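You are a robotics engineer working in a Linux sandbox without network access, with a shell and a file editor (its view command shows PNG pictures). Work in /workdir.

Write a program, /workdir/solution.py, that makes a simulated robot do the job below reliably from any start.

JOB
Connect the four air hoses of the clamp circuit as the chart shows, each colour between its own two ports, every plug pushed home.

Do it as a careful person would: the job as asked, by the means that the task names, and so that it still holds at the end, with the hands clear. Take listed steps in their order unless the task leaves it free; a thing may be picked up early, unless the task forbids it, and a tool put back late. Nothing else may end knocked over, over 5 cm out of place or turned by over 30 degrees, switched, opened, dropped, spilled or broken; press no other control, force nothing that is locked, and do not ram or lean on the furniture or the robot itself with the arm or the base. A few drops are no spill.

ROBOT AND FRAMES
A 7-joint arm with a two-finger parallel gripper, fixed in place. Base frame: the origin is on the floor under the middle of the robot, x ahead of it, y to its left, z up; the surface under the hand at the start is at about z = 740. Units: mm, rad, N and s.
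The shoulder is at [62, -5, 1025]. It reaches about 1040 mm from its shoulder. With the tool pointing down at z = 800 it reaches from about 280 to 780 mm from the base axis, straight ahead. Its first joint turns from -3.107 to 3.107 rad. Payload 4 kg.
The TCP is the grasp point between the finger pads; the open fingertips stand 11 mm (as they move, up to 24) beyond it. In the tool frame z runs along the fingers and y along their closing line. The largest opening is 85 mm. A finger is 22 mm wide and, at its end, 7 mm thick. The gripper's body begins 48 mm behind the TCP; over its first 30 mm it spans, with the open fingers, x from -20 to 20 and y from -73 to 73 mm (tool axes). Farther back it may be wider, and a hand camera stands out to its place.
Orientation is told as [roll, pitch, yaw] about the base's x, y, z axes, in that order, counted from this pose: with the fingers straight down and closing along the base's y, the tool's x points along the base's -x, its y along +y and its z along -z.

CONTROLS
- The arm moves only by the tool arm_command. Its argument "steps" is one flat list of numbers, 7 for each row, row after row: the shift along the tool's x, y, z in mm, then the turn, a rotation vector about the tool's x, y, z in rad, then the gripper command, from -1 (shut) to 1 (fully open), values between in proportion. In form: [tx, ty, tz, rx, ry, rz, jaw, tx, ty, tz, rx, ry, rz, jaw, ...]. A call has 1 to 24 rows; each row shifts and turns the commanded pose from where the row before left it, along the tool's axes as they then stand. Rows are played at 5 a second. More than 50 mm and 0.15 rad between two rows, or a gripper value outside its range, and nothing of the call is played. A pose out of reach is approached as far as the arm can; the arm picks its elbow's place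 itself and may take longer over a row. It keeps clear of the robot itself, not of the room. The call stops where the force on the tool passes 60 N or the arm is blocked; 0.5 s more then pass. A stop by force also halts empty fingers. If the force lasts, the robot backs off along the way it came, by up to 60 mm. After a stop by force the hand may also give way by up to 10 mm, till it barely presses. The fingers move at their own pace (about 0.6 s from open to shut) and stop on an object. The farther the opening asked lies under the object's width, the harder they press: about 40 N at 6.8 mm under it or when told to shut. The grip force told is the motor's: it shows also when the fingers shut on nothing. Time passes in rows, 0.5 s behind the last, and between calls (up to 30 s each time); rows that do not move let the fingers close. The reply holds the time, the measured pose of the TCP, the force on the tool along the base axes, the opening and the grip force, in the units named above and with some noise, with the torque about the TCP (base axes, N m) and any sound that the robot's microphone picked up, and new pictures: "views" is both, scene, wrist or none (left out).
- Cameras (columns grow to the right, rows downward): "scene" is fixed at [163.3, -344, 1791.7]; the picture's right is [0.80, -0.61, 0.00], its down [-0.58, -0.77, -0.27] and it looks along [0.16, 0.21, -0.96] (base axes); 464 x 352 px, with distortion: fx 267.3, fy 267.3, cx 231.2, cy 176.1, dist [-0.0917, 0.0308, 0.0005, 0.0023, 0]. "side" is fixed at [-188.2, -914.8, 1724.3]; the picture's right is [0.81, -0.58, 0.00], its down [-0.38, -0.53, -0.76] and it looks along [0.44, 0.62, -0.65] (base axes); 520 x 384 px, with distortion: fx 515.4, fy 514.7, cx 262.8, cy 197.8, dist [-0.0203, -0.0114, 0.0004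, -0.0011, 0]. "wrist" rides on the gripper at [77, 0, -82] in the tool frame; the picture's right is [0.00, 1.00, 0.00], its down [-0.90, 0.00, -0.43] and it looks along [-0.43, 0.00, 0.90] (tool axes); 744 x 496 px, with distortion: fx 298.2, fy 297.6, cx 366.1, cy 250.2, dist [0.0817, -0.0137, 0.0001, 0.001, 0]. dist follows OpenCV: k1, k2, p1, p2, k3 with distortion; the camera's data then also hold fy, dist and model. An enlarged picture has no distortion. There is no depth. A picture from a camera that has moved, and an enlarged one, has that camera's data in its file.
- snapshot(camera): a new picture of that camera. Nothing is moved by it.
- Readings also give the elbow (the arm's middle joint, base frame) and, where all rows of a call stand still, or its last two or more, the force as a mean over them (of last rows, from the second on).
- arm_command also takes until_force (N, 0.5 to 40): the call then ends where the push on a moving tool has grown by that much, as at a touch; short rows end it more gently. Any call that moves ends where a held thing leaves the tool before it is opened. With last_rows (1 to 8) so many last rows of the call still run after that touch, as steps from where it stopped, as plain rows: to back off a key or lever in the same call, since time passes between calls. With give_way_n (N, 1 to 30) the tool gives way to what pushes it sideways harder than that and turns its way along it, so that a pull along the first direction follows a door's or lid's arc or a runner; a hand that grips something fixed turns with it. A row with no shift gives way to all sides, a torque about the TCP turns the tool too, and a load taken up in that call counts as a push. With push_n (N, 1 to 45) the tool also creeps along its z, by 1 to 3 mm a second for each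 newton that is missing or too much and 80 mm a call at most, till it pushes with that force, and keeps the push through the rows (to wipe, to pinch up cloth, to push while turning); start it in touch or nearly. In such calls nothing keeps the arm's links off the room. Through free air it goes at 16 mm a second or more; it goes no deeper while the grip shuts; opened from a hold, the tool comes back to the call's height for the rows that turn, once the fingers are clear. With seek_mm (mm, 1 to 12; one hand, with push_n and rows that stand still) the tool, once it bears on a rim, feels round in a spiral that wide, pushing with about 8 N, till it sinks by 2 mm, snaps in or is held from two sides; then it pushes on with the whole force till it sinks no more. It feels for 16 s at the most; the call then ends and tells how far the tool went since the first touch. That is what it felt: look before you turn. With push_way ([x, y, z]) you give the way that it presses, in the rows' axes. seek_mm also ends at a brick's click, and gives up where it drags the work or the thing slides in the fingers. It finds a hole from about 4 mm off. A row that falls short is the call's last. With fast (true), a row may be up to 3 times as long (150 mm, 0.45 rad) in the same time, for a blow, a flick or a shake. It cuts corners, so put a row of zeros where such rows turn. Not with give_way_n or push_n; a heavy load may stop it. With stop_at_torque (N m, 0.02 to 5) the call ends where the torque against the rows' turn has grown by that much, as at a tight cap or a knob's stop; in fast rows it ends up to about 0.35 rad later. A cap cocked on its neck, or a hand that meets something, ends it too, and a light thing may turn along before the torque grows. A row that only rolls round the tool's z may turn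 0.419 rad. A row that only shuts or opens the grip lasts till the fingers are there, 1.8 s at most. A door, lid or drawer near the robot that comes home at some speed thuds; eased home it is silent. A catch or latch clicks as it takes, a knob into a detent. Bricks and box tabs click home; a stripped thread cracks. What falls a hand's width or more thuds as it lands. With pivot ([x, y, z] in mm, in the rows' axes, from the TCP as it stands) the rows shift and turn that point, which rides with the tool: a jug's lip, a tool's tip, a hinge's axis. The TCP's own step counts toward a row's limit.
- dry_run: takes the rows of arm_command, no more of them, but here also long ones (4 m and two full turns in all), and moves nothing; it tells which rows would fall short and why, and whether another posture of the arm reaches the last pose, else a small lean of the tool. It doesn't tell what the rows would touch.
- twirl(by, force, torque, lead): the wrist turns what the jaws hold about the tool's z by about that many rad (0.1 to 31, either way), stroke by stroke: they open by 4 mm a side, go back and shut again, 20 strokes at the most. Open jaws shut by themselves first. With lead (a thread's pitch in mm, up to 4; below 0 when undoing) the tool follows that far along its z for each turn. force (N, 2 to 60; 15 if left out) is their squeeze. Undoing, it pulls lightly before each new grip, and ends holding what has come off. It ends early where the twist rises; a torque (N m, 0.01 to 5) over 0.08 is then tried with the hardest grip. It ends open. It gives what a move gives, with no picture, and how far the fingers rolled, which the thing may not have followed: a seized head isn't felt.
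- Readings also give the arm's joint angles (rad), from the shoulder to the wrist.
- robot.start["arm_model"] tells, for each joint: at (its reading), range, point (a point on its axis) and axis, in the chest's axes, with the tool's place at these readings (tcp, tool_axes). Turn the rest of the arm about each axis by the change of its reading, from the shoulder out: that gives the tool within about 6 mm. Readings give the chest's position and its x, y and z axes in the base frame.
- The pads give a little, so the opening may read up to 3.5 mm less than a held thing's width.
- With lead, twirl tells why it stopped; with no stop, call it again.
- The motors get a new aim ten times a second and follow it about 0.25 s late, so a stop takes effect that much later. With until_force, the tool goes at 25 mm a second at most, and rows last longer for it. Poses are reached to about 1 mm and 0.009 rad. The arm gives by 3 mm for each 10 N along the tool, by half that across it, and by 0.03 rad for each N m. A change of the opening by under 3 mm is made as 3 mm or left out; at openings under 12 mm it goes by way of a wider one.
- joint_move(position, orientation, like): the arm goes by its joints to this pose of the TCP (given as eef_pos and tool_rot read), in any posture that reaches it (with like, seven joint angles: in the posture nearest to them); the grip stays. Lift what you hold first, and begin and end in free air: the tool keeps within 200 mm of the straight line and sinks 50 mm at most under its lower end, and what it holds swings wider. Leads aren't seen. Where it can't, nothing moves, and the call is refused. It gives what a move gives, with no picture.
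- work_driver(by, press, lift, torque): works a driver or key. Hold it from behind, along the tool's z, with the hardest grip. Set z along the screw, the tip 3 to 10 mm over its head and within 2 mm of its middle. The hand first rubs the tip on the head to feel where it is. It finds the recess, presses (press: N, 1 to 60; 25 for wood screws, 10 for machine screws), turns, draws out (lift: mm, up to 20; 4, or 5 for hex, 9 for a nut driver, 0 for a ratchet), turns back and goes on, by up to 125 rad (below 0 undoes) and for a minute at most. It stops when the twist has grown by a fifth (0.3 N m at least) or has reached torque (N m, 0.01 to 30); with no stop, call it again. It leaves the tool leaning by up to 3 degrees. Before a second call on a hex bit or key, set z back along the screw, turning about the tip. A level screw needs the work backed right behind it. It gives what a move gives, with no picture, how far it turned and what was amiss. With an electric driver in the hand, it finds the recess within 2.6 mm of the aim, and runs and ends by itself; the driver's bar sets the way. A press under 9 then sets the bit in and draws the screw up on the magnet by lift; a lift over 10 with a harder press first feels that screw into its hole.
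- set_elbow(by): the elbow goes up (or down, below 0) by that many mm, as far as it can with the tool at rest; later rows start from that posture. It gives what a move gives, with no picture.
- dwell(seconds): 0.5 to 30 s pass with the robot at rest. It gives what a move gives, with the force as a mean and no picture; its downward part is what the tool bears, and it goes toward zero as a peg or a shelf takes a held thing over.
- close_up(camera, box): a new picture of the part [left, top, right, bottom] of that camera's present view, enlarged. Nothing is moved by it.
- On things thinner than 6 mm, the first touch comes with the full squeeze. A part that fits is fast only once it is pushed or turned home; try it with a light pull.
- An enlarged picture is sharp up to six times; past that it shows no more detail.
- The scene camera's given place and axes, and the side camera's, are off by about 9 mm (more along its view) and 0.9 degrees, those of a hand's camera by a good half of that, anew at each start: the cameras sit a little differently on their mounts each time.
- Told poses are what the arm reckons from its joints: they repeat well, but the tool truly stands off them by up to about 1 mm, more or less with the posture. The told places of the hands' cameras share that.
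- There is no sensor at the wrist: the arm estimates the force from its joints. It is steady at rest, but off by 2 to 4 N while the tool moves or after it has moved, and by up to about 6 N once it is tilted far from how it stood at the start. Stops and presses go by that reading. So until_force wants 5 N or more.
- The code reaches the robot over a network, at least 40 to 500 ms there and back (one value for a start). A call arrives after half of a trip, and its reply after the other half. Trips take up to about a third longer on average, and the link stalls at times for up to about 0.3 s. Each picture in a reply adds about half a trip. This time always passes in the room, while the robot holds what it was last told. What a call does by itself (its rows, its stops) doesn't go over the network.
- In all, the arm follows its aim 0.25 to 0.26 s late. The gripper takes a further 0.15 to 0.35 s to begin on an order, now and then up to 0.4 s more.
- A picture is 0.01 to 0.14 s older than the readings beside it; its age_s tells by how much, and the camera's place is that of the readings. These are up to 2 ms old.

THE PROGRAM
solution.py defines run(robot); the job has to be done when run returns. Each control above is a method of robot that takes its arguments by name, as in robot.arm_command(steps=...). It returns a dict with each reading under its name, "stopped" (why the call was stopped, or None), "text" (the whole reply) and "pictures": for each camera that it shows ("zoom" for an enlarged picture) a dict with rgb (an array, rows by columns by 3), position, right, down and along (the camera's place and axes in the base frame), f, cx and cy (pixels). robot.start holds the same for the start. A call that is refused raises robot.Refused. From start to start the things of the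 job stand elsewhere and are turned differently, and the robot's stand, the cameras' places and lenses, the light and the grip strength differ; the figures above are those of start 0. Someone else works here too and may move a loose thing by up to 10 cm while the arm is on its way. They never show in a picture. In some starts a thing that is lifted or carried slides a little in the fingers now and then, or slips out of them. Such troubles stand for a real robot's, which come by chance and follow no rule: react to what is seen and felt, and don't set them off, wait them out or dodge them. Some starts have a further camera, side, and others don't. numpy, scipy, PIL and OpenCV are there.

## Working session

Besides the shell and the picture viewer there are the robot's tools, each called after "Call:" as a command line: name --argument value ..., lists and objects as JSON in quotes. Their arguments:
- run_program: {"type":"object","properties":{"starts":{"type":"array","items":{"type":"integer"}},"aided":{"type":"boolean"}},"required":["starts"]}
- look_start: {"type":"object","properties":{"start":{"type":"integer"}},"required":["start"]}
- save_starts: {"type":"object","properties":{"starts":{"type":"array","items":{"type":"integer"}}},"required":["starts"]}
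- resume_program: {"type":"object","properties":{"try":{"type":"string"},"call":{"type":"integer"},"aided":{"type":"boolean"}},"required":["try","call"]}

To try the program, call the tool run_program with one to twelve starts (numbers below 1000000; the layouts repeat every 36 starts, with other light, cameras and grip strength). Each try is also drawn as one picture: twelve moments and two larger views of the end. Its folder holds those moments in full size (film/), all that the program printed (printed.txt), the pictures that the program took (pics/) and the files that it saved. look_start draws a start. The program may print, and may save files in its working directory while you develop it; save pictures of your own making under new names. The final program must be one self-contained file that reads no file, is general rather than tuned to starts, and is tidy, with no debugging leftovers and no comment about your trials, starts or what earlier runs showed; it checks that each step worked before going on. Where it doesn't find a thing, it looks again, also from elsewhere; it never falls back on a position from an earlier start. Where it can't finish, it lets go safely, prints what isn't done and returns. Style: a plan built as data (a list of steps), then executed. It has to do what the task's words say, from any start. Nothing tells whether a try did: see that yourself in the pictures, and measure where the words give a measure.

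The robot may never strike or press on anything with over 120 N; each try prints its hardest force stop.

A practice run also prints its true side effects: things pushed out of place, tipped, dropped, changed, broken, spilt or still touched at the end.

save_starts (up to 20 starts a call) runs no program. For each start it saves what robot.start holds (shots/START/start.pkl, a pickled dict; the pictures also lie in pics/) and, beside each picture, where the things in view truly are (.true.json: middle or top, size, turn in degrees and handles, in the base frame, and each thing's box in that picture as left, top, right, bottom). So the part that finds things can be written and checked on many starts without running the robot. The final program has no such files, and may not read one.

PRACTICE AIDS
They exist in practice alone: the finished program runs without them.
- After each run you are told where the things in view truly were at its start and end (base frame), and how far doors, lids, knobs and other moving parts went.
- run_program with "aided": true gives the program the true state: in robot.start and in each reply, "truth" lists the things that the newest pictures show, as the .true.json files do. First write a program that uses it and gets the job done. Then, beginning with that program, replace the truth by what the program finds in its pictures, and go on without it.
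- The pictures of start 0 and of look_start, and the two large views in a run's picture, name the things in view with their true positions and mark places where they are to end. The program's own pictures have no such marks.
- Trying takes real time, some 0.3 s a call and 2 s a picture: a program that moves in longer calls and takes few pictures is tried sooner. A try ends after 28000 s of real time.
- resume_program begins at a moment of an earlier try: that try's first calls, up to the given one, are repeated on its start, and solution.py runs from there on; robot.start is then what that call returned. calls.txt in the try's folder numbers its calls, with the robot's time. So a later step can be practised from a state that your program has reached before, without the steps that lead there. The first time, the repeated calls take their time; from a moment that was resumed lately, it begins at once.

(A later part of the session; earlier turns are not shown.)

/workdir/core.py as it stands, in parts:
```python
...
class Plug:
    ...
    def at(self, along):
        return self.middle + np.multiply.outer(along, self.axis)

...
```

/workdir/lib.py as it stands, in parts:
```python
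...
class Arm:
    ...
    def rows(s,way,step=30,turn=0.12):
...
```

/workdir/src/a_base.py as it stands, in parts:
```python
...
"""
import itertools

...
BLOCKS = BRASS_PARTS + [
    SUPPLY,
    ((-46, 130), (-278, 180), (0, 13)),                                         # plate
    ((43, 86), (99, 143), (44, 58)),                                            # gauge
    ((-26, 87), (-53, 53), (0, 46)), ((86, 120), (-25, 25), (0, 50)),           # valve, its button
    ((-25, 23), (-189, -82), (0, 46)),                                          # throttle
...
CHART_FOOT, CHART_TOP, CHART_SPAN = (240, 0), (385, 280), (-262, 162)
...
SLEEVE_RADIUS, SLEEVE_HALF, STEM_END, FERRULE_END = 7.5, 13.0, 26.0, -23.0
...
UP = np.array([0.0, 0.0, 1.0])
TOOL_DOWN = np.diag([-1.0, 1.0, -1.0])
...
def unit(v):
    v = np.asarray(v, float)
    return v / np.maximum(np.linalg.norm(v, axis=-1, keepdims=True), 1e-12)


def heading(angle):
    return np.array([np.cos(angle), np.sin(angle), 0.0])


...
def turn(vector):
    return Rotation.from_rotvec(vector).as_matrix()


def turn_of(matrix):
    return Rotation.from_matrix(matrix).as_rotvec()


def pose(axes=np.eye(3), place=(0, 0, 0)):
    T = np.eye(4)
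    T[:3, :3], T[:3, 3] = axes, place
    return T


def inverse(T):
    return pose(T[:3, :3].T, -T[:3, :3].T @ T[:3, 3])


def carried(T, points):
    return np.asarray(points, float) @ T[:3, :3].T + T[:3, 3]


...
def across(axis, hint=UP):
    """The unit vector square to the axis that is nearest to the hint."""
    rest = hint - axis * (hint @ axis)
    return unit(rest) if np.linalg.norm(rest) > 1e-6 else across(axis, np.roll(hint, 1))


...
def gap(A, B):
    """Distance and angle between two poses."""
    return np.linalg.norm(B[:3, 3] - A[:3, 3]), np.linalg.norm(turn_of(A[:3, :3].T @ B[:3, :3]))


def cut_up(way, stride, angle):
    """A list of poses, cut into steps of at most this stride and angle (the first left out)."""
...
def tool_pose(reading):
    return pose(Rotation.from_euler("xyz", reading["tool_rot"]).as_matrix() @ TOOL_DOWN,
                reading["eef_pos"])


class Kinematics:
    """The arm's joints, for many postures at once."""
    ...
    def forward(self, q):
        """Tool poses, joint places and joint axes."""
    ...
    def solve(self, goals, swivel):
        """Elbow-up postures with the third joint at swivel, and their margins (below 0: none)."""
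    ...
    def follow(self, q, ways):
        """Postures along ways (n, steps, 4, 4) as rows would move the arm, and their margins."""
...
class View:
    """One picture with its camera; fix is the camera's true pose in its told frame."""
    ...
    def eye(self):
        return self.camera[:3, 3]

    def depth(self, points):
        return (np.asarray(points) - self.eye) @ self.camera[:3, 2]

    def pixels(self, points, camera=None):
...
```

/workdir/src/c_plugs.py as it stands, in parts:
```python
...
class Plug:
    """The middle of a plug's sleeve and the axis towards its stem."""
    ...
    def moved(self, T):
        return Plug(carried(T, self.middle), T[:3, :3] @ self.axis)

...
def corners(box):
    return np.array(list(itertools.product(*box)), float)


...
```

```bash
cd /workdir; cat > src/d_room.py <<'E'
# ------------------------------------------------------------------ room for the hand
PAD_HALF = 11.0
GRIP_OPENING, HOLD_OPENING, RELEASE_OPENING, WIDE_OPENING = 30.0, 15.0, 26.0, 85.0


def fingertip(opening):
    """How far the fingertips stand beyond the TCP."""
    return 24.2 - 57.15 + np.sqrt(57.15 ** 2 - (opening / 2 - 5) ** 2)


def hand_boxes(opening):
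    """The hand as boxes in the tool frame; the first four are the fingers."""
    half, tip = opening / 2, fingertip(opening)
    paired = [((-PAD_HALF, PAD_HALF), (half, half + 7.5), (tip - 36, tip)),
              ((-7, 7), (half + 7.5, half + 14), (tip - 36, tip - 6)),
              ((-15, 15), (half + 1, half + 35), (-30, tip - 36)),
              ((-19, 19), (9, 50 + 0.6 * half), (-48, -30))]
    boxes = [(x, tuple(sorted(sign * np.array(y))), z) for x, y, z in paired for sign in (1, -1)]
    return boxes + [((-20, 20), (-63 - 0.24 * half, 63 + 0.24 * half), (-78, -48)),
                    ((-20, 20), (-46, 46), (-97, -78)),
                    ((-38, 38), (-18, 18), (-270, -97)), ((-29, 29), (-29, 29), (-270, -97)),
                    ((-18, 18), (-38, 38), (-270, -97)),
                    ((-54, -30), (-18, 18), (-122, -80)),
                    ((37, 70), (-6, 6), (-128, -103)), ((63, 101), (-18, 18), (-122, -82)),
                    ((35, 79), (-46, 46), (-168, -136))]


def skin(boxes, spacing):
    """Points all over the boxes' faces."""
    points = []
    for box in boxes:
        lines = [np.linspace(low, high, int(np.ceil((high - low) / spacing)) + 1) for low, high in box]
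        grid = np.array(list(itertools.product(*lines)))
        points.append(grid[((grid == grid.min(axis=0)) | (grid == grid.max(axis=0))).any(axis=1)])
    return np.concatenate(points)


@functools.cache
def hand_skin(opening):
    boxes = hand_boxes(opening)
    return skin(boxes[:4], 6), skin(boxes[4:], 15)


def box_distance(points, box):
    low, high = np.array(box, float).T
    out = np.maximum(low - points, points - high)
    return np.linalg.norm(out.clip(0), axis=-1) + out.max(axis=-1).clip(None, 0)


def rod_distance(points, a, b):
    share = ((points - a) @ (b - a) / np.sum((b - a) ** 2)).clip(0, 1)
    return np.linalg.norm(points - a - share[..., None] * (b - a), axis=-1)


class Room:
    """What the hand has to keep clear of."""

    REACH = 40.0                          # distances are told up to this

    def __init__(self, board, ports, column):
        self.board, self.ports, self.column = board, ports, column
        self.bench = board[2, 3]
        self.seated = {}                  # port name -> colour
        self.loose = []                   # plugs lying about, other than the one wanted
        self.hoses = np.zeros((0, 3))     # points on the other hoses

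    def home(self, port):
        """A plug as it stands when it is home in this port."""
        return Plug(self.ports[port] + SLEEVE_HALF * UP, -UP)

    def distance(self, points, bench=True):
        """From each point to the nearest solid thing."""
        local = carried(inverse(self.board), points)
        nearest = np.minimum(self.REACH, local[..., 2]) if bench else np.full(local.shape[:-1], self.REACH)
        slope = np.subtract(CHART_TOP, CHART_FOOT)
        along, out = unit(slope), unit([-slope[1], slope[0]])
        side = local[..., ::2] - CHART_FOOT
        on_chart = np.stack([side @ along, local[..., 1], side @ out], axis=-1)
        nearest = np.minimum(nearest, box_distance(on_chart, ((0, np.hypot(*slope)), CHART_SPAN, (-60, 0))))
        nearest = np.minimum(nearest, np.linalg.norm(points[..., :2] - self.column[:2], axis=-1) - 75)
        low = local[..., 2] < 100 + self.REACH
        found, inside, outside = nearest[low], local[low], points[low]
        for box in BLOCKS:
            found = np.minimum(found, box_distance(inside, box))
        for plug in self.loose + [self.home(port) for port in self.seated]:
            found = np.minimum(found, rod_distance(outside, plug.at(-17), plug.at(19)) - SLEEVE_RADIUS)
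        nearest[low] = found
        return nearest

    def clearance(self, poses, opening):
        """For each tool pose, how far the fingers (bench aside) and the rest are from solid things."""
        fingers, rest = (np.einsum("nij,kj->nki", poses[:, :3, :3], points) + poses[:, None, :3, 3]
                         for points in hand_skin(opening))
        under = fingers[..., 2].min(axis=1) < self.bench - 0.5
        return np.where(under, -1, self.distance(fingers, False).min(axis=1)), self.distance(rest).min(axis=1)

    def brushing(self, poses, opening):
        """For each tool pose, how many points of the other hoses the fingers and the rest meet."""
        local = np.einsum("nji,nkj->nki", poses[:, :3, :3], self.hoses - poses[:, None, :3, 3])
        boxes = hand_boxes(opening)
        grasp = ((-PAD_HALF, PAD_HALF), (-opening / 2 - 8, opening / 2 + 8), (-12, fingertip(opening)))
        rest = np.min([box_distance(local, box) for box in boxes[4:]], axis=0)
        return (box_distance(local, grasp) < 3).sum(axis=1), (rest < 2).sum(axis=1)

    def arm_clearance(self, places):
        """How far forearm and wrist are from solid things, from the joints' places."""
        shares = np.linspace(0, 1, 5)[:, None]
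        points = np.concatenate([places[:, None, a] + shares * (places[:, None, b] - places[:, None, a])
                                 for a, b in ((3, 5), (5, 6))], axis=1)
        around = 52 * np.concatenate([np.eye(3), -np.eye(3), unit(corners([(-1, 1)] * 3))])
        keep_off_column = np.linalg.norm(points[..., :2] - self.column[:2], axis=-1) > 130
        distances = self.distance(points[:, :, None] + around).min(axis=2)
        return np.where(keep_off_column, distances, self.REACH).min(axis=1)


E
cat > src/e_arm.py <<'E'
# ------------------------------------------------------------------ moving and looking
SWIVELS = np.array([0.0, 0.45, -0.45, 0.9, -0.9])
SIGHT = unit([-0.2, 0.0, 1.0])            # tool frame: the middle of what the camera sees past the fingers


class Arm:
    """The robot's controls in terms of poses."""

    def __init__(self, robot):
        self.robot, self.reading = robot, robot.start
        self.joints = Kinematics(robot.start)
        self.opening = WIDE_OPENING
        self.fix = np.eye(4)
        first = View(robot.start["pictures"]["wrist"])
        self.mount, self.picture_size = inverse(self.tool) @ first.told, first.size
        self.lens = robot.start["pictures"]["wrist"]

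    @property
    def tool(self):
        return tool_pose(self.reading)

    @property
    def q(self):
        return np.array(self.reading["joint angles"], float)

    @property
    def force(self):
        return np.array(self.reading.get("mean force", self.reading["contact_force"]), float)

    def play(self, rows, **options):
        jaw = float(np.clip(2 * self.opening / WIDE_OPENING - 1, -1, 1))
        self.reading = self.robot.arm_command(steps=[float(x) for row in rows for x in (*row, jaw)], **options)
        return self.reading

    def grip(self, opening):
        self.opening = opening
        self.play(np.zeros((1, 6)))

    def rows_to(self, poses):
        before = np.concatenate([self.tool[None], poses[:-1]])
        back = before[:, :3, :3].transpose(0, 2, 1)
        return np.hstack([np.einsum("nij,nj->ni", back, poses[:, :3, 3] - before[:, :3, 3]),
                          turn_of(back @ poses[:, :3, :3])])

    def move(self, *way, stride=30.0, touch=None):
        """Through these poses by rows. Tells whether the tool got there; touch (N) ends it early."""
        steps = cut_up([self.tool, *way], stride, min(0.12, stride / 150))
        options = {"until_force": touch} if touch else {}
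        for part in np.array_split(steps, -(-len(steps) // 23)):
            if gap(self.tool, part[0])[0] > 49 or gap(self.tool, part[0])[1] > 0.149:
                part = cut_up([self.tool, part[0]], 30, 0.1).tolist()[:-1] + list(part)
            self.play([*self.rows_to(np.array(part))[:23], np.zeros(6)], **options)
            far, turned = gap(self.tool, part[-1])
            if self.reading["stopped"] or far > 6 or turned > 0.06:
                return False
        return True

    def settle(self, goal):
        """Takes up what the last move fell short by."""
        for _ in range(2):
            far, turned = gap(self.tool, goal)
            if far < 0.35 and turned < 0.008 or not self.move(goal):
                return

    def swing(self, q):
        """To this posture by the joints; by rows along the same way if that is refused."""
        goal = self.joints.forward(q[None])[0][0]
        try:
            self.reading = self.robot.joint_move(
                position=goal[:3, 3].tolist(), like=q.tolist(),
                orientation=Rotation.from_matrix(goal[:3, :3] @ TOOL_DOWN).as_euler("xyz").tolist())
        except self.robot.Refused:
            return self.move(*self.joints.forward(np.linspace(self.q, q, 12)[1:])[0])
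        return not self.reading["stopped"] and gap(self.tool, goal)[0] < 10

    def look(self):
        return View(self.robot.snapshot(camera="wrist")["pictures"]["wrist"], self.fix)

    def look_closely(self, point, radius):
        """An enlarged picture of what lies within this radius of the point."""
        view = View(self.lens)
        view.camera = self.tool @ self.mount @ self.fix
        half = np.array([1.2, 1.0]) * max(42.0, radius * view.f[0] / view.depth(point))
        half = np.minimum(half, self.picture_size / 2)
        middle = view.pixels(point).clip(half, self.picture_size - half)
        box = [int(x) for x in (*(middle - half), *(middle + half))]
        return View(self.robot.close_up(camera="wrist", box=box)["pictures"]["zoom"], self.fix)

    def tool_in(self, view):
        """The tool's pose when this picture was taken."""
        return view.told @ inverse(self.mount)

    def sight_pose(self, target, direction, distance, roll):
        """The tool pose that looks at the target along this direction; roll is where the picture's top lies."""
        direction = unit(direction)
        top = across(direction, heading(roll))
        axes = (np.stack([top, np.cross(direction, top), direction], axis=1)
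                @ np.stack([np.cross([0, 1, 0], SIGHT), [0, 1, 0], SIGHT]))
        return pose(axes, target - distance * direction - axes @ self.mount[:3, 3])


E
cat > src/f_plan.py <<'E'
# ------------------------------------------------------------------ planning
HOVER, HIGH = 32.0, 130.0                 # heights over a grasp: the last look, and where swings end
STEM_CLEARANCE = 7.0                      # the stem's end over the port for the last look


def hand_axes(axis, lean, side):
    """Tool axes that hold a plug's axis at this lean from the fingers, with the camera to this side."""
    side = across(axis, side)
    x, z = np.sin(lean) * axis + np.cos(lean) * side, np.cos(lean) * axis - np.sin(lean) * side
    return np.stack([x, np.cross(z, x), z], axis=1)


def held_plug(lean, bite):
    """A plug in the tool frame whose axis passes this far inside the pads' leading corner."""
    axis, inward = np.array([np.sin(lean), 0, np.cos(lean)]), np.array([np.cos(lean), 0, -np.sin(lean)])
    on_axis = np.array([-PAD_HALF, 0, fingertip(HOLD_OPENING)]) + bite * inward
    first = -bite / np.tan(lean)
    last = min(bite * np.tan(lean), (2 * PAD_HALF - bite * np.cos(lean)) / np.sin(lean))
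    return Plug(on_axis + ((first + last) / 2 + (2 if lean < 1.2 else 0)) * axis, axis)


def pose_holding(held, plug, side):
    """The tool pose that puts the held plug here, with the camera to this side of it."""
    inward = across(held.axis, np.array([held.axis[2], 0, -held.axis[0]]))
    side = across(plug.axis, side)
    axes = (np.stack([plug.axis, side, np.cross(plug.axis, side)], axis=1)
            @ np.stack([held.axis, inward, np.cross(held.axis, inward)]))
    return pose(axes, plug.middle - axes @ held.middle)


class Grasp:
    """A way to take a plug: held is the plug in the tool frame, side where the camera is."""

    def __init__(self, plug, lean, bite, side):
        self.lean, self.side, self.held = lean, side, held_plug(lean, bite)
        self.bite, self.cost, self.q = bite, 0.0, None
        self.tool = pose_holding(self.held, plug, side)


def raised(poses, height):
    poses = np.array(poses)
    poses[..., 2, 3] += height
    return poses


def find_grasps(room, joints, plug, leans):
    """The grasps of this plug that are in reach and free, one for each posture, cheapest first."""
    top = across(plug.axis)
    rolls = np.radians(np.arange(-180, 180, 15))
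    sides = np.cos(rolls)[:, None] * top + np.sin(rolls)[:, None] * np.cross(plug.axis, top)
    grasps = [Grasp(plug, lean, bite, side) for lean in leans for side in sides for bite in (7.0, 10.0)]
    grasps = [g for g in grasps if g.tool[2, 2] < -0.45]
    tools = np.array([g.tool for g in grasps]).reshape(-1, 4, 4)
    for height, opening in ((0, HOLD_OPENING), (0, GRIP_OPENING), (12, GRIP_OPENING), (HOVER, GRIP_OPENING),
                            (65, GRIP_OPENING)):
        if not grasps:
            return []
        fingers, rest = room.clearance(raised(tools, height), opening)
        pinched, brushed = room.brushing(raised(tools, height), opening)
        for g, *values in zip(grasps, fingers, rest, pinched, brushed):
            g.cost += (0.15 * max(0, 5 - values[0]) + 0.06 * max(0, 12 - values[1])
                       + 0.5 * min(values[2], 6) + 0.03 * min(values[3], 20))
        free = (fingers > 1) & (rest > 4)
        grasps, tools = [g for g, ok in zip(grasps, free) if ok], tools[free]
    found = []
    for swivel in SWIVELS if grasps else []:
        low, margin = joints.solve(tools, swivel)
        trail, on_the_way = joints.follow(low, raised(np.repeat(tools[:, None], 4, axis=1), np.linspace(HOVER, HIGH, 4)))
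        margin = np.minimum(margin, on_the_way)
        free = (margin > 0.08) & (room.arm_clearance(joints.forward(low)[1]) > 8)
        for i in np.nonzero(free)[0]:
            g = copy.copy(grasps[i])
            g.q, g.q_high = low[i], trail[i, -1]
            g.cost += 0.3 * abs(swivel) + 3 * max(0, 0.3 - margin[i]) + 0.1 * (10 - g.bite)
            found.append(g)
    return sorted(found, key=lambda g: g.cost)


def seat_costs(room, held, port, azimuths):
    """What it costs to push the held plug home with the hand on these sides (inf: no room)."""
    tools = np.array([pose_holding(held, room.home(port), heading(a)) for a in azimuths])
    cost = np.zeros(len(tools))
    for height, back, opening in ((-2, 0, HOLD_OPENING), (0, 0, RELEASE_OPENING), (0, 25, RELEASE_OPENING),
                                  (25, 0, HOLD_OPENING)):
        poses = raised(tools, height)
        poses[:, :3, 3] -= back * poses[:, :3, 2]
        fingers, rest = room.clearance(poses, opening)
        pinched, brushed = room.brushing(poses, opening)
        cost += 0.06 * (12 - rest).clip(0) + 0.15 * pinched.clip(0, 6) + 0.03 * brushed.clip(0, 20)
        cost[(fingers < -4) | (rest < 5)] = np.inf
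    return cost


def azimuth_of(tool, held):
    """To which side of the plug the hand is once the plug is stood upright the shortest way."""
    stand = Rotation.align_vectors([-UP], [tool[:3, :3] @ held.axis])[0].as_matrix()
    back = -stand @ tool[:3, 2]
    return np.arctan2(back[1], back[0])


def carry_way(tool, held, stations, swing, count=5):
    """Tool poses that take the held plug through the stations.

    A station is a place for the plug, how far it is upright by then and how far it is swung."""
    plug = held.moved(tool)
    stand = Rotation.align_vectors([-UP], [plug.axis])[0].as_rotvec()
    table = np.array([[*plug.middle, 0, 0]] + [[*place, upright, swung] for place, upright, swung in stations])
    table = np.concatenate([np.linspace(a, b, count + 1)[1:] for a, b in zip(table, table[1:])])
    way = np.tile(np.eye(4), (len(table), 1, 1))
    way[:, :3, :3] = turn(table[:, 4:] * swing * UP) @ turn(table[:, 3:4] * stand) @ tool[:3, :3]
    way[:, :3, 3] = table[:, :3] - way[:, :3, :3] @ held.middle
    return way


def first_workable(room, joints, options):
    """Of (cost, posture, way, ...) the cheapest that the arm can follow without touching anything."""
    options = sorted(options, key=lambda option: option[0])
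    for start in range(0, min(len(options), 600), 60):
        batch = options[start:start + 60]
        ways = np.array([option[2]() for option in batch])
        trails, margins = joints.follow(np.array([option[1] for option in batch]), ways)
        for i in np.argsort([option[0] + 3 * max(0, 0.3 - m) for option, m in zip(batch, margins)]):
            if margins[i] < 0.08:
                continue
            fingers, rest = room.clearance(ways[i, 1:], HOLD_OPENING)
            if fingers.min() > 1 and rest.min() > 5 and room.arm_clearance(joints.forward(trails[i])[1]).min() > 8:
                return (ways[i], *batch[i][3:])
    return None


E
sed -i 's/^import itertools/import copy\nimport functools\nimport itertools/' src/a_base.py
```

```text
(no output)
```

```bash
cd /workdir; ls; ls src runs; wc -l src/*; cat src/a_base.py
```

```text
cal0.pkl
core.py
exp_head.py
g2.py
g3.py
geo1.py
k1.py
k2.py
lib.py
lm.py
mont.py
pics
runs
shots
solution.py
src
start0
t1.py
t2.py
t3.py
t4.py
t5.py
t6.py
t7.py
t8.py
v
runs:
002_start1
003_start0
004_start5
005_start5
006_start0
007_start0
008_start0
009_start0
010_start1
010_start12
010_start14
010_start16
010_start18
010_start19
010_start4
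010_start6

src:
a_base.py
b_board.py
c_plugs.py
d_room.py
e_arm.py
f_plan.py
x_survey.py
  256 src/a_base.py
  120 src/b_board.py
  228 src/c_plugs.py
  115 src/d_room.py
  101 src/e_arm.py
  130 src/f_plan.py
   38 src/x_survey.py
  988 total
"""Connect the four air hoses of the clamp circuit.

The hand camera finds the board and is calibrated on its ports. Each plug is then found in two
or more pictures, taken with a leaning hand, stood upright over its port and pushed home.
Units: mm, rad, N. Poses are 4 x 4 matrices in the base frame unless said otherwise.
"""
import copy
import functools
import itertools

import cv2
import numpy as np
from scipy import ndimage
from scipy.optimize import least_squares
from scipy.spatial.transform import Rotation

# ------------------------------------------------------------------ the parts
# Board frame: origin on the bench under port P, x towards the chart, y to the left, z up.
PORTS = {"AIR": (12, 120), "P": (0, 0), "A": (64, 26), "B": (64, -26),
         "IN": (0, -110), "OUT": (0, -165), "PUSH": (84, -100), "PULL": (84, -195)}
PORT_HEIGHT = 58.0
BENCH_Z = 740.0                       # first guess; measured from the ports
BENCH = ((-175, 490), (-700, 505))
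SUPPLY = ((-23, 91), (87, 151), (0, 46))
BRASS_PARTS = [((x - 11, x + 11), (y - 11, y + 11), (44, PORT_HEIGHT)) for x, y in PORTS.values()] + [
    ((-43, -24), (28, 40), (24, 37)), ((-43, -24), (-40, -28), (24, 37)),       # silencers
    ((-9, 7), (-210, -186), (24, 40))]                                          # throttle screw
BLOCKS = BRASS_PARTS + [
    SUPPLY,
    ((-46, 130), (-278, 180), (0, 13)),                                         # plate
    ((43, 86), (99, 143), (44, 58)),                                            # gauge
    ((-26, 87), (-53, 53), (0, 46)), ((86, 120), (-25, 25), (0, 50)),           # valve, its button
    ((-25, 23), (-189, -82), (0, 46)),                                          # throttle
    ((51, 103), (-211, -81), (0, 46)), ((72, 96), (-254, -210), (18, 42)),      # cylinder, its rod
    ((485, 560), (-700, 505), (0, 90))]                                         # back rail
CHART_FOOT, CHART_TOP, CHART_SPAN = (240, 0), (385, 280), (-262, 162)

# A plug, along its axis from the middle of the coloured sleeve.
SLEEVE_RADIUS, SLEEVE_HALF, STEM_END, FERRULE_END = 7.5, 13.0, 26.0, -23.0
HUES = {"red": 2.5, "yellow": 44.5, "green": 135.0, "blue": 219.5}

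UP = np.array([0.0, 0.0, 1.0])
TOOL_DOWN = np.diag([-1.0, 1.0, -1.0])


class Trouble(Exception):
    """A step did not work; the message says how."""


# ------------------------------------------------------------------ geometry
def unit(v):
    v = np.asarray(v, float)
    return v / np.maximum(np.linalg.norm(v, axis=-1, keepdims=True), 1e-12)


def heading(angle):
    return np.array([np.cos(angle), np.sin(angle), 0.0])


def wrap(angle):
    return (angle + np.pi) % (2 * np.pi) - np.pi


def turn(vector):
    return Rotation.from_rotvec(vector).as_matrix()


def turn_of(matrix):
    return Rotation.from_matrix(matrix).as_rotvec()


def pose(axes=np.eye(3), place=(0, 0, 0)):
    T = np.eye(4)
    T[:3, :3], T[:3, 3] = axes, place
    return T


def inverse(T):
    return pose(T[:3, :3].T, -T[:3, :3].T @ T[:3, 3])


def carried(T, points):
    return np.asarray(points, float) @ T[:3, :3].T + T[:3, 3]


def shifted(T, by):
    return pose(T[:3, :3], T[:3, 3] + by)


def across(axis, hint=UP):
    """The unit vector square to the axis that is nearest to the hint."""
    rest = hint - axis * (hint @ axis)
    return unit(rest) if np.linalg.norm(rest) > 1e-6 else across(axis, np.roll(hint, 1))


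def between(A, B, shares):
    """Poses on the straight way from A to B."""
    shares = np.asarray(shares, float)[:, None]
    T = np.tile(np.eye(4), (len(shares), 1, 1))
    T[:, :3, :3] = A[:3, :3] @ turn(shares * turn_of(A[:3, :3].T @ B[:3, :3]))
    T[:, :3, 3] = A[:3, 3] + shares * (B[:3, 3] - A[:3, 3])
    return T


def gap(A, B):
    """Distance and angle between two poses."""
    return np.linalg.norm(B[:3, 3] - A[:3, 3]), np.linalg.norm(turn_of(A[:3, :3].T @ B[:3, :3]))


def cut_up(way, stride, angle):
    """A list of poses, cut into steps of at most this stride and angle (the first left out)."""
    steps = []
    for A, B in zip(way, way[1:]):
        far, turned = gap(A, B)
        n = max(1, int(np.ceil(max(far / stride, turned / angle))))
        steps.extend(between(A, B, np.arange(1, n + 1) / n))
    return np.array(steps)


def tool_pose(reading):
    return pose(Rotation.from_euler("xyz", reading["tool_rot"]).as_matrix() @ TOOL_DOWN,
                reading["eef_pos"])


class Kinematics:
    """The arm's joints, for many postures at once."""

    def __init__(self, start):
        model = start["arm_model"]
        chest = pose(np.array(start["chest axes"], float).T, start["chest position"])
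        self.at = np.array(model["at"])
        self.low, self.high = np.array(model["range"]).T
        self.points = carried(chest, model["point"])
        self.axes = unit(np.array(model["axis"]) @ chest[:3, :3].T)
        self.tool = chest @ pose(turn(turn_of(np.array(model["tool_axes"]).T)), model["tcp"])
        self.cross = np.cross(np.eye(3), self.axes[:, None, :])

    def forward(self, q):
        """Tool poses, joint places and joint axes."""
        R, t = np.tile(np.eye(3), (len(q), 1, 1)), np.zeros((len(q), 3))
        places, axes = np.empty((2, len(q), 7, 3))
        for i, K in enumerate(self.cross):
            places[:, i], axes[:, i] = R @ self.points[i] + t, R @ self.axes[i]
            d = (q[:, i] - self.at[i])[:, None, None]
            R = R @ (np.eye(3) + np.sin(d) * K + (1 - np.cos(d)) * (K @ K))
            t = places[:, i] - R @ self.points[i]
        T = np.tile(np.eye(4), (len(q), 1, 1))
        T[:, :3, :3], T[:, :3, 3] = R @ self.tool[:3, :3], R @ self.tool[:3, 3] + t
        return T, places, axes

    def _step(self, q, goal, swivel=None):
        T, places, axes = self.forward(q)
        error = np.hstack([(goal[:, :3, 3] - T[:, :3, 3]) / 300,
                           turn_of(goal[:, :3, :3] @ T[:, :3, :3].transpose(0, 2, 1))])
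        Jt = np.concatenate([np.cross(axes, T[:, None, :3, 3] - places) / 300, axes], axis=2)
        if swivel is not None:
            Jt[:, 2] = 0
        J = Jt.transpose(0, 2, 1)
        dq = (Jt @ np.linalg.solve(J @ Jt + 2e-4 * np.eye(6), error[..., None]))[..., 0]
        dq *= np.minimum(1, 0.5 / np.abs(dq).max(axis=1, keepdims=True).clip(1e-9))
        return q + dq, np.linalg.norm(error, axis=1)

    def margin(self, q):
        """How far the postures are from the joints' ends and from a stretched elbow."""
        return np.minimum(np.minimum(q - self.low, self.high - q).min(axis=-1), q[..., 3] - 0.25)

    def solve(self, goals, swivel):
        """Elbow-up postures with the third joint at swivel, and their margins (below 0: none)."""
        wrist = goals[:, :3, 3] - 310 * goals[:, :3, 2] - self.points[0]
        q = np.tile([0.0, 0.7, 0.0, 1.4, 0.0, 1.0, 0.0], (len(goals), 1))
        q[:, 0], q[:, 2] = np.arctan2(wrist[:, 1], wrist[:, 0]), swivel
        T = self.forward(q)[0]
        q[:, 6] = -np.arctan2(np.sum(goals[:, :3, 0] * T[:, :3, 1], axis=1),
                              np.sum(goals[:, :3, 0] * T[:, :3, 0], axis=1))
        for _ in range(22):
            q, error = self._step(q, goals, swivel)
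        q = wrap(q)
        return q, np.where((error < 2e-3) & (q[:, 1] > -0.5), self.margin(q), -1.0)

    def follow(self, q, ways):
        """Postures along ways (n, steps, 4, 4) as rows would move the arm, and their margins."""
        trail, margin = [], self.margin(q)
        for goal in ways.transpose(1, 0, 2, 3):
            before = q
            for _ in range(3):
                q, error = self._step(q, goal)
            jerky = (error > 5e-3) | (np.abs(q - before).max(axis=1) > 0.7)
            margin = np.minimum(margin, np.where(jerky, -1.0, self.margin(q)))
            trail.append(q)
        return np.stack(trail, axis=1), margin


# ------------------------------------------------------------------ pictures
class View:
    """One picture with its camera; fix is the camera's true pose in its told frame."""

    def __init__(self, picture, fix=np.eye(4)):
        self.rgb = np.asarray(picture["rgb"], np.float32)
        axes = np.stack([picture["right"], picture["down"], picture["along"]], axis=1)
        self.told = pose(turn(turn_of(axes)), picture["position"])
        self.camera = self.told @ fix
        self.f = np.array([picture["f"], picture.get("fy", picture["f"])])
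        self.middle = np.array([picture["cx"], picture["cy"]])
        self.dist = np.array(picture.get("dist", np.zeros(5)), float)
        self.size = np.array(self.rgb.shape[1::-1])

    @property
    def eye(self):
        return self.camera[:3, 3]

    def depth(self, points):
        return (np.asarray(points) - self.eye) @ self.camera[:3, 2]

    def pixels(self, points, camera=None):
        local = carried(inverse(self.camera if camera is None else camera), points)
        x, y = np.moveaxis(local[..., :2] / local[..., 2:].clip(1.0), -1, 0).clip(-2, 2)
        k1, k2, p1, p2, k3 = self.dist
        r2 = x * x + y * y
        bend = 1 + r2 * (k1 + r2 * (k2 + r2 * k3))
        return np.stack([x * bend + 2 * p1 * x * y + p2 * (r2 + 2 * x * x),
                         y * bend + p1 * (r2 + 2 * y * y) + 2 * p2 * x * y], -1) * self.f + self.middle

    def rays(self, pixels):
        K = np.array([[self.f[0], 0, self.middle[0]], [0, self.f[1], self.middle[1]], [0, 0, 1]])
        flat = cv2.undistortPoints(np.asarray(pixels, float).reshape(-1, 1, 2), K, self.dist)[:, 0]
        return unit(np.c_[flat, np.ones(len(flat))] @ self.camera[:3, :3].T)

    def at_height(self, pixels, z):
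        rays = self.rays(pixels)
        return self.eye + rays * ((z - self.eye[2]) / rays[:, 2])[:, None]

    def shows(self, pixels, rim=2):
        return np.all((pixels >= rim) & (pixels <= self.size - 1 - rim), axis=-1)


def sample(image, pixels):
    """The image's values at these pixels, interpolated; 0 outside."""
    flat = np.asarray(pixels, np.float32).reshape(-1, 2)
    grid = np.pad(flat, ((0, -len(flat) % 512), (0, 0))).reshape(-1, 512, 2)
    values = cv2.remap(image, grid, None, cv2.INTER_LINEAR)
    return values.reshape(-1, *image.shape[2:])[:len(flat)].reshape(*np.shape(pixels)[:-1], *image.shape[2:])


def balanced(rgb):
    """The picture without its colour cast, judged by its grey parts."""
    few = rgb[::4, ::4].reshape(-1, 3)
    few = few[(few.min(axis=1) > 25) & (few.max(axis=1) < 245)]
    gain = np.ones(3, np.float32)
    for spread in (0.3, 0.15):
        even = few * gain
        grey = few[np.ptp(even, axis=1) < spread * even.max(axis=1)]
        if len(grey) > 100:
            gain = np.median(grey.mean(axis=1, keepdims=True) / grey, axis=0)
    return rgb * gain.astype(np.float32)
```

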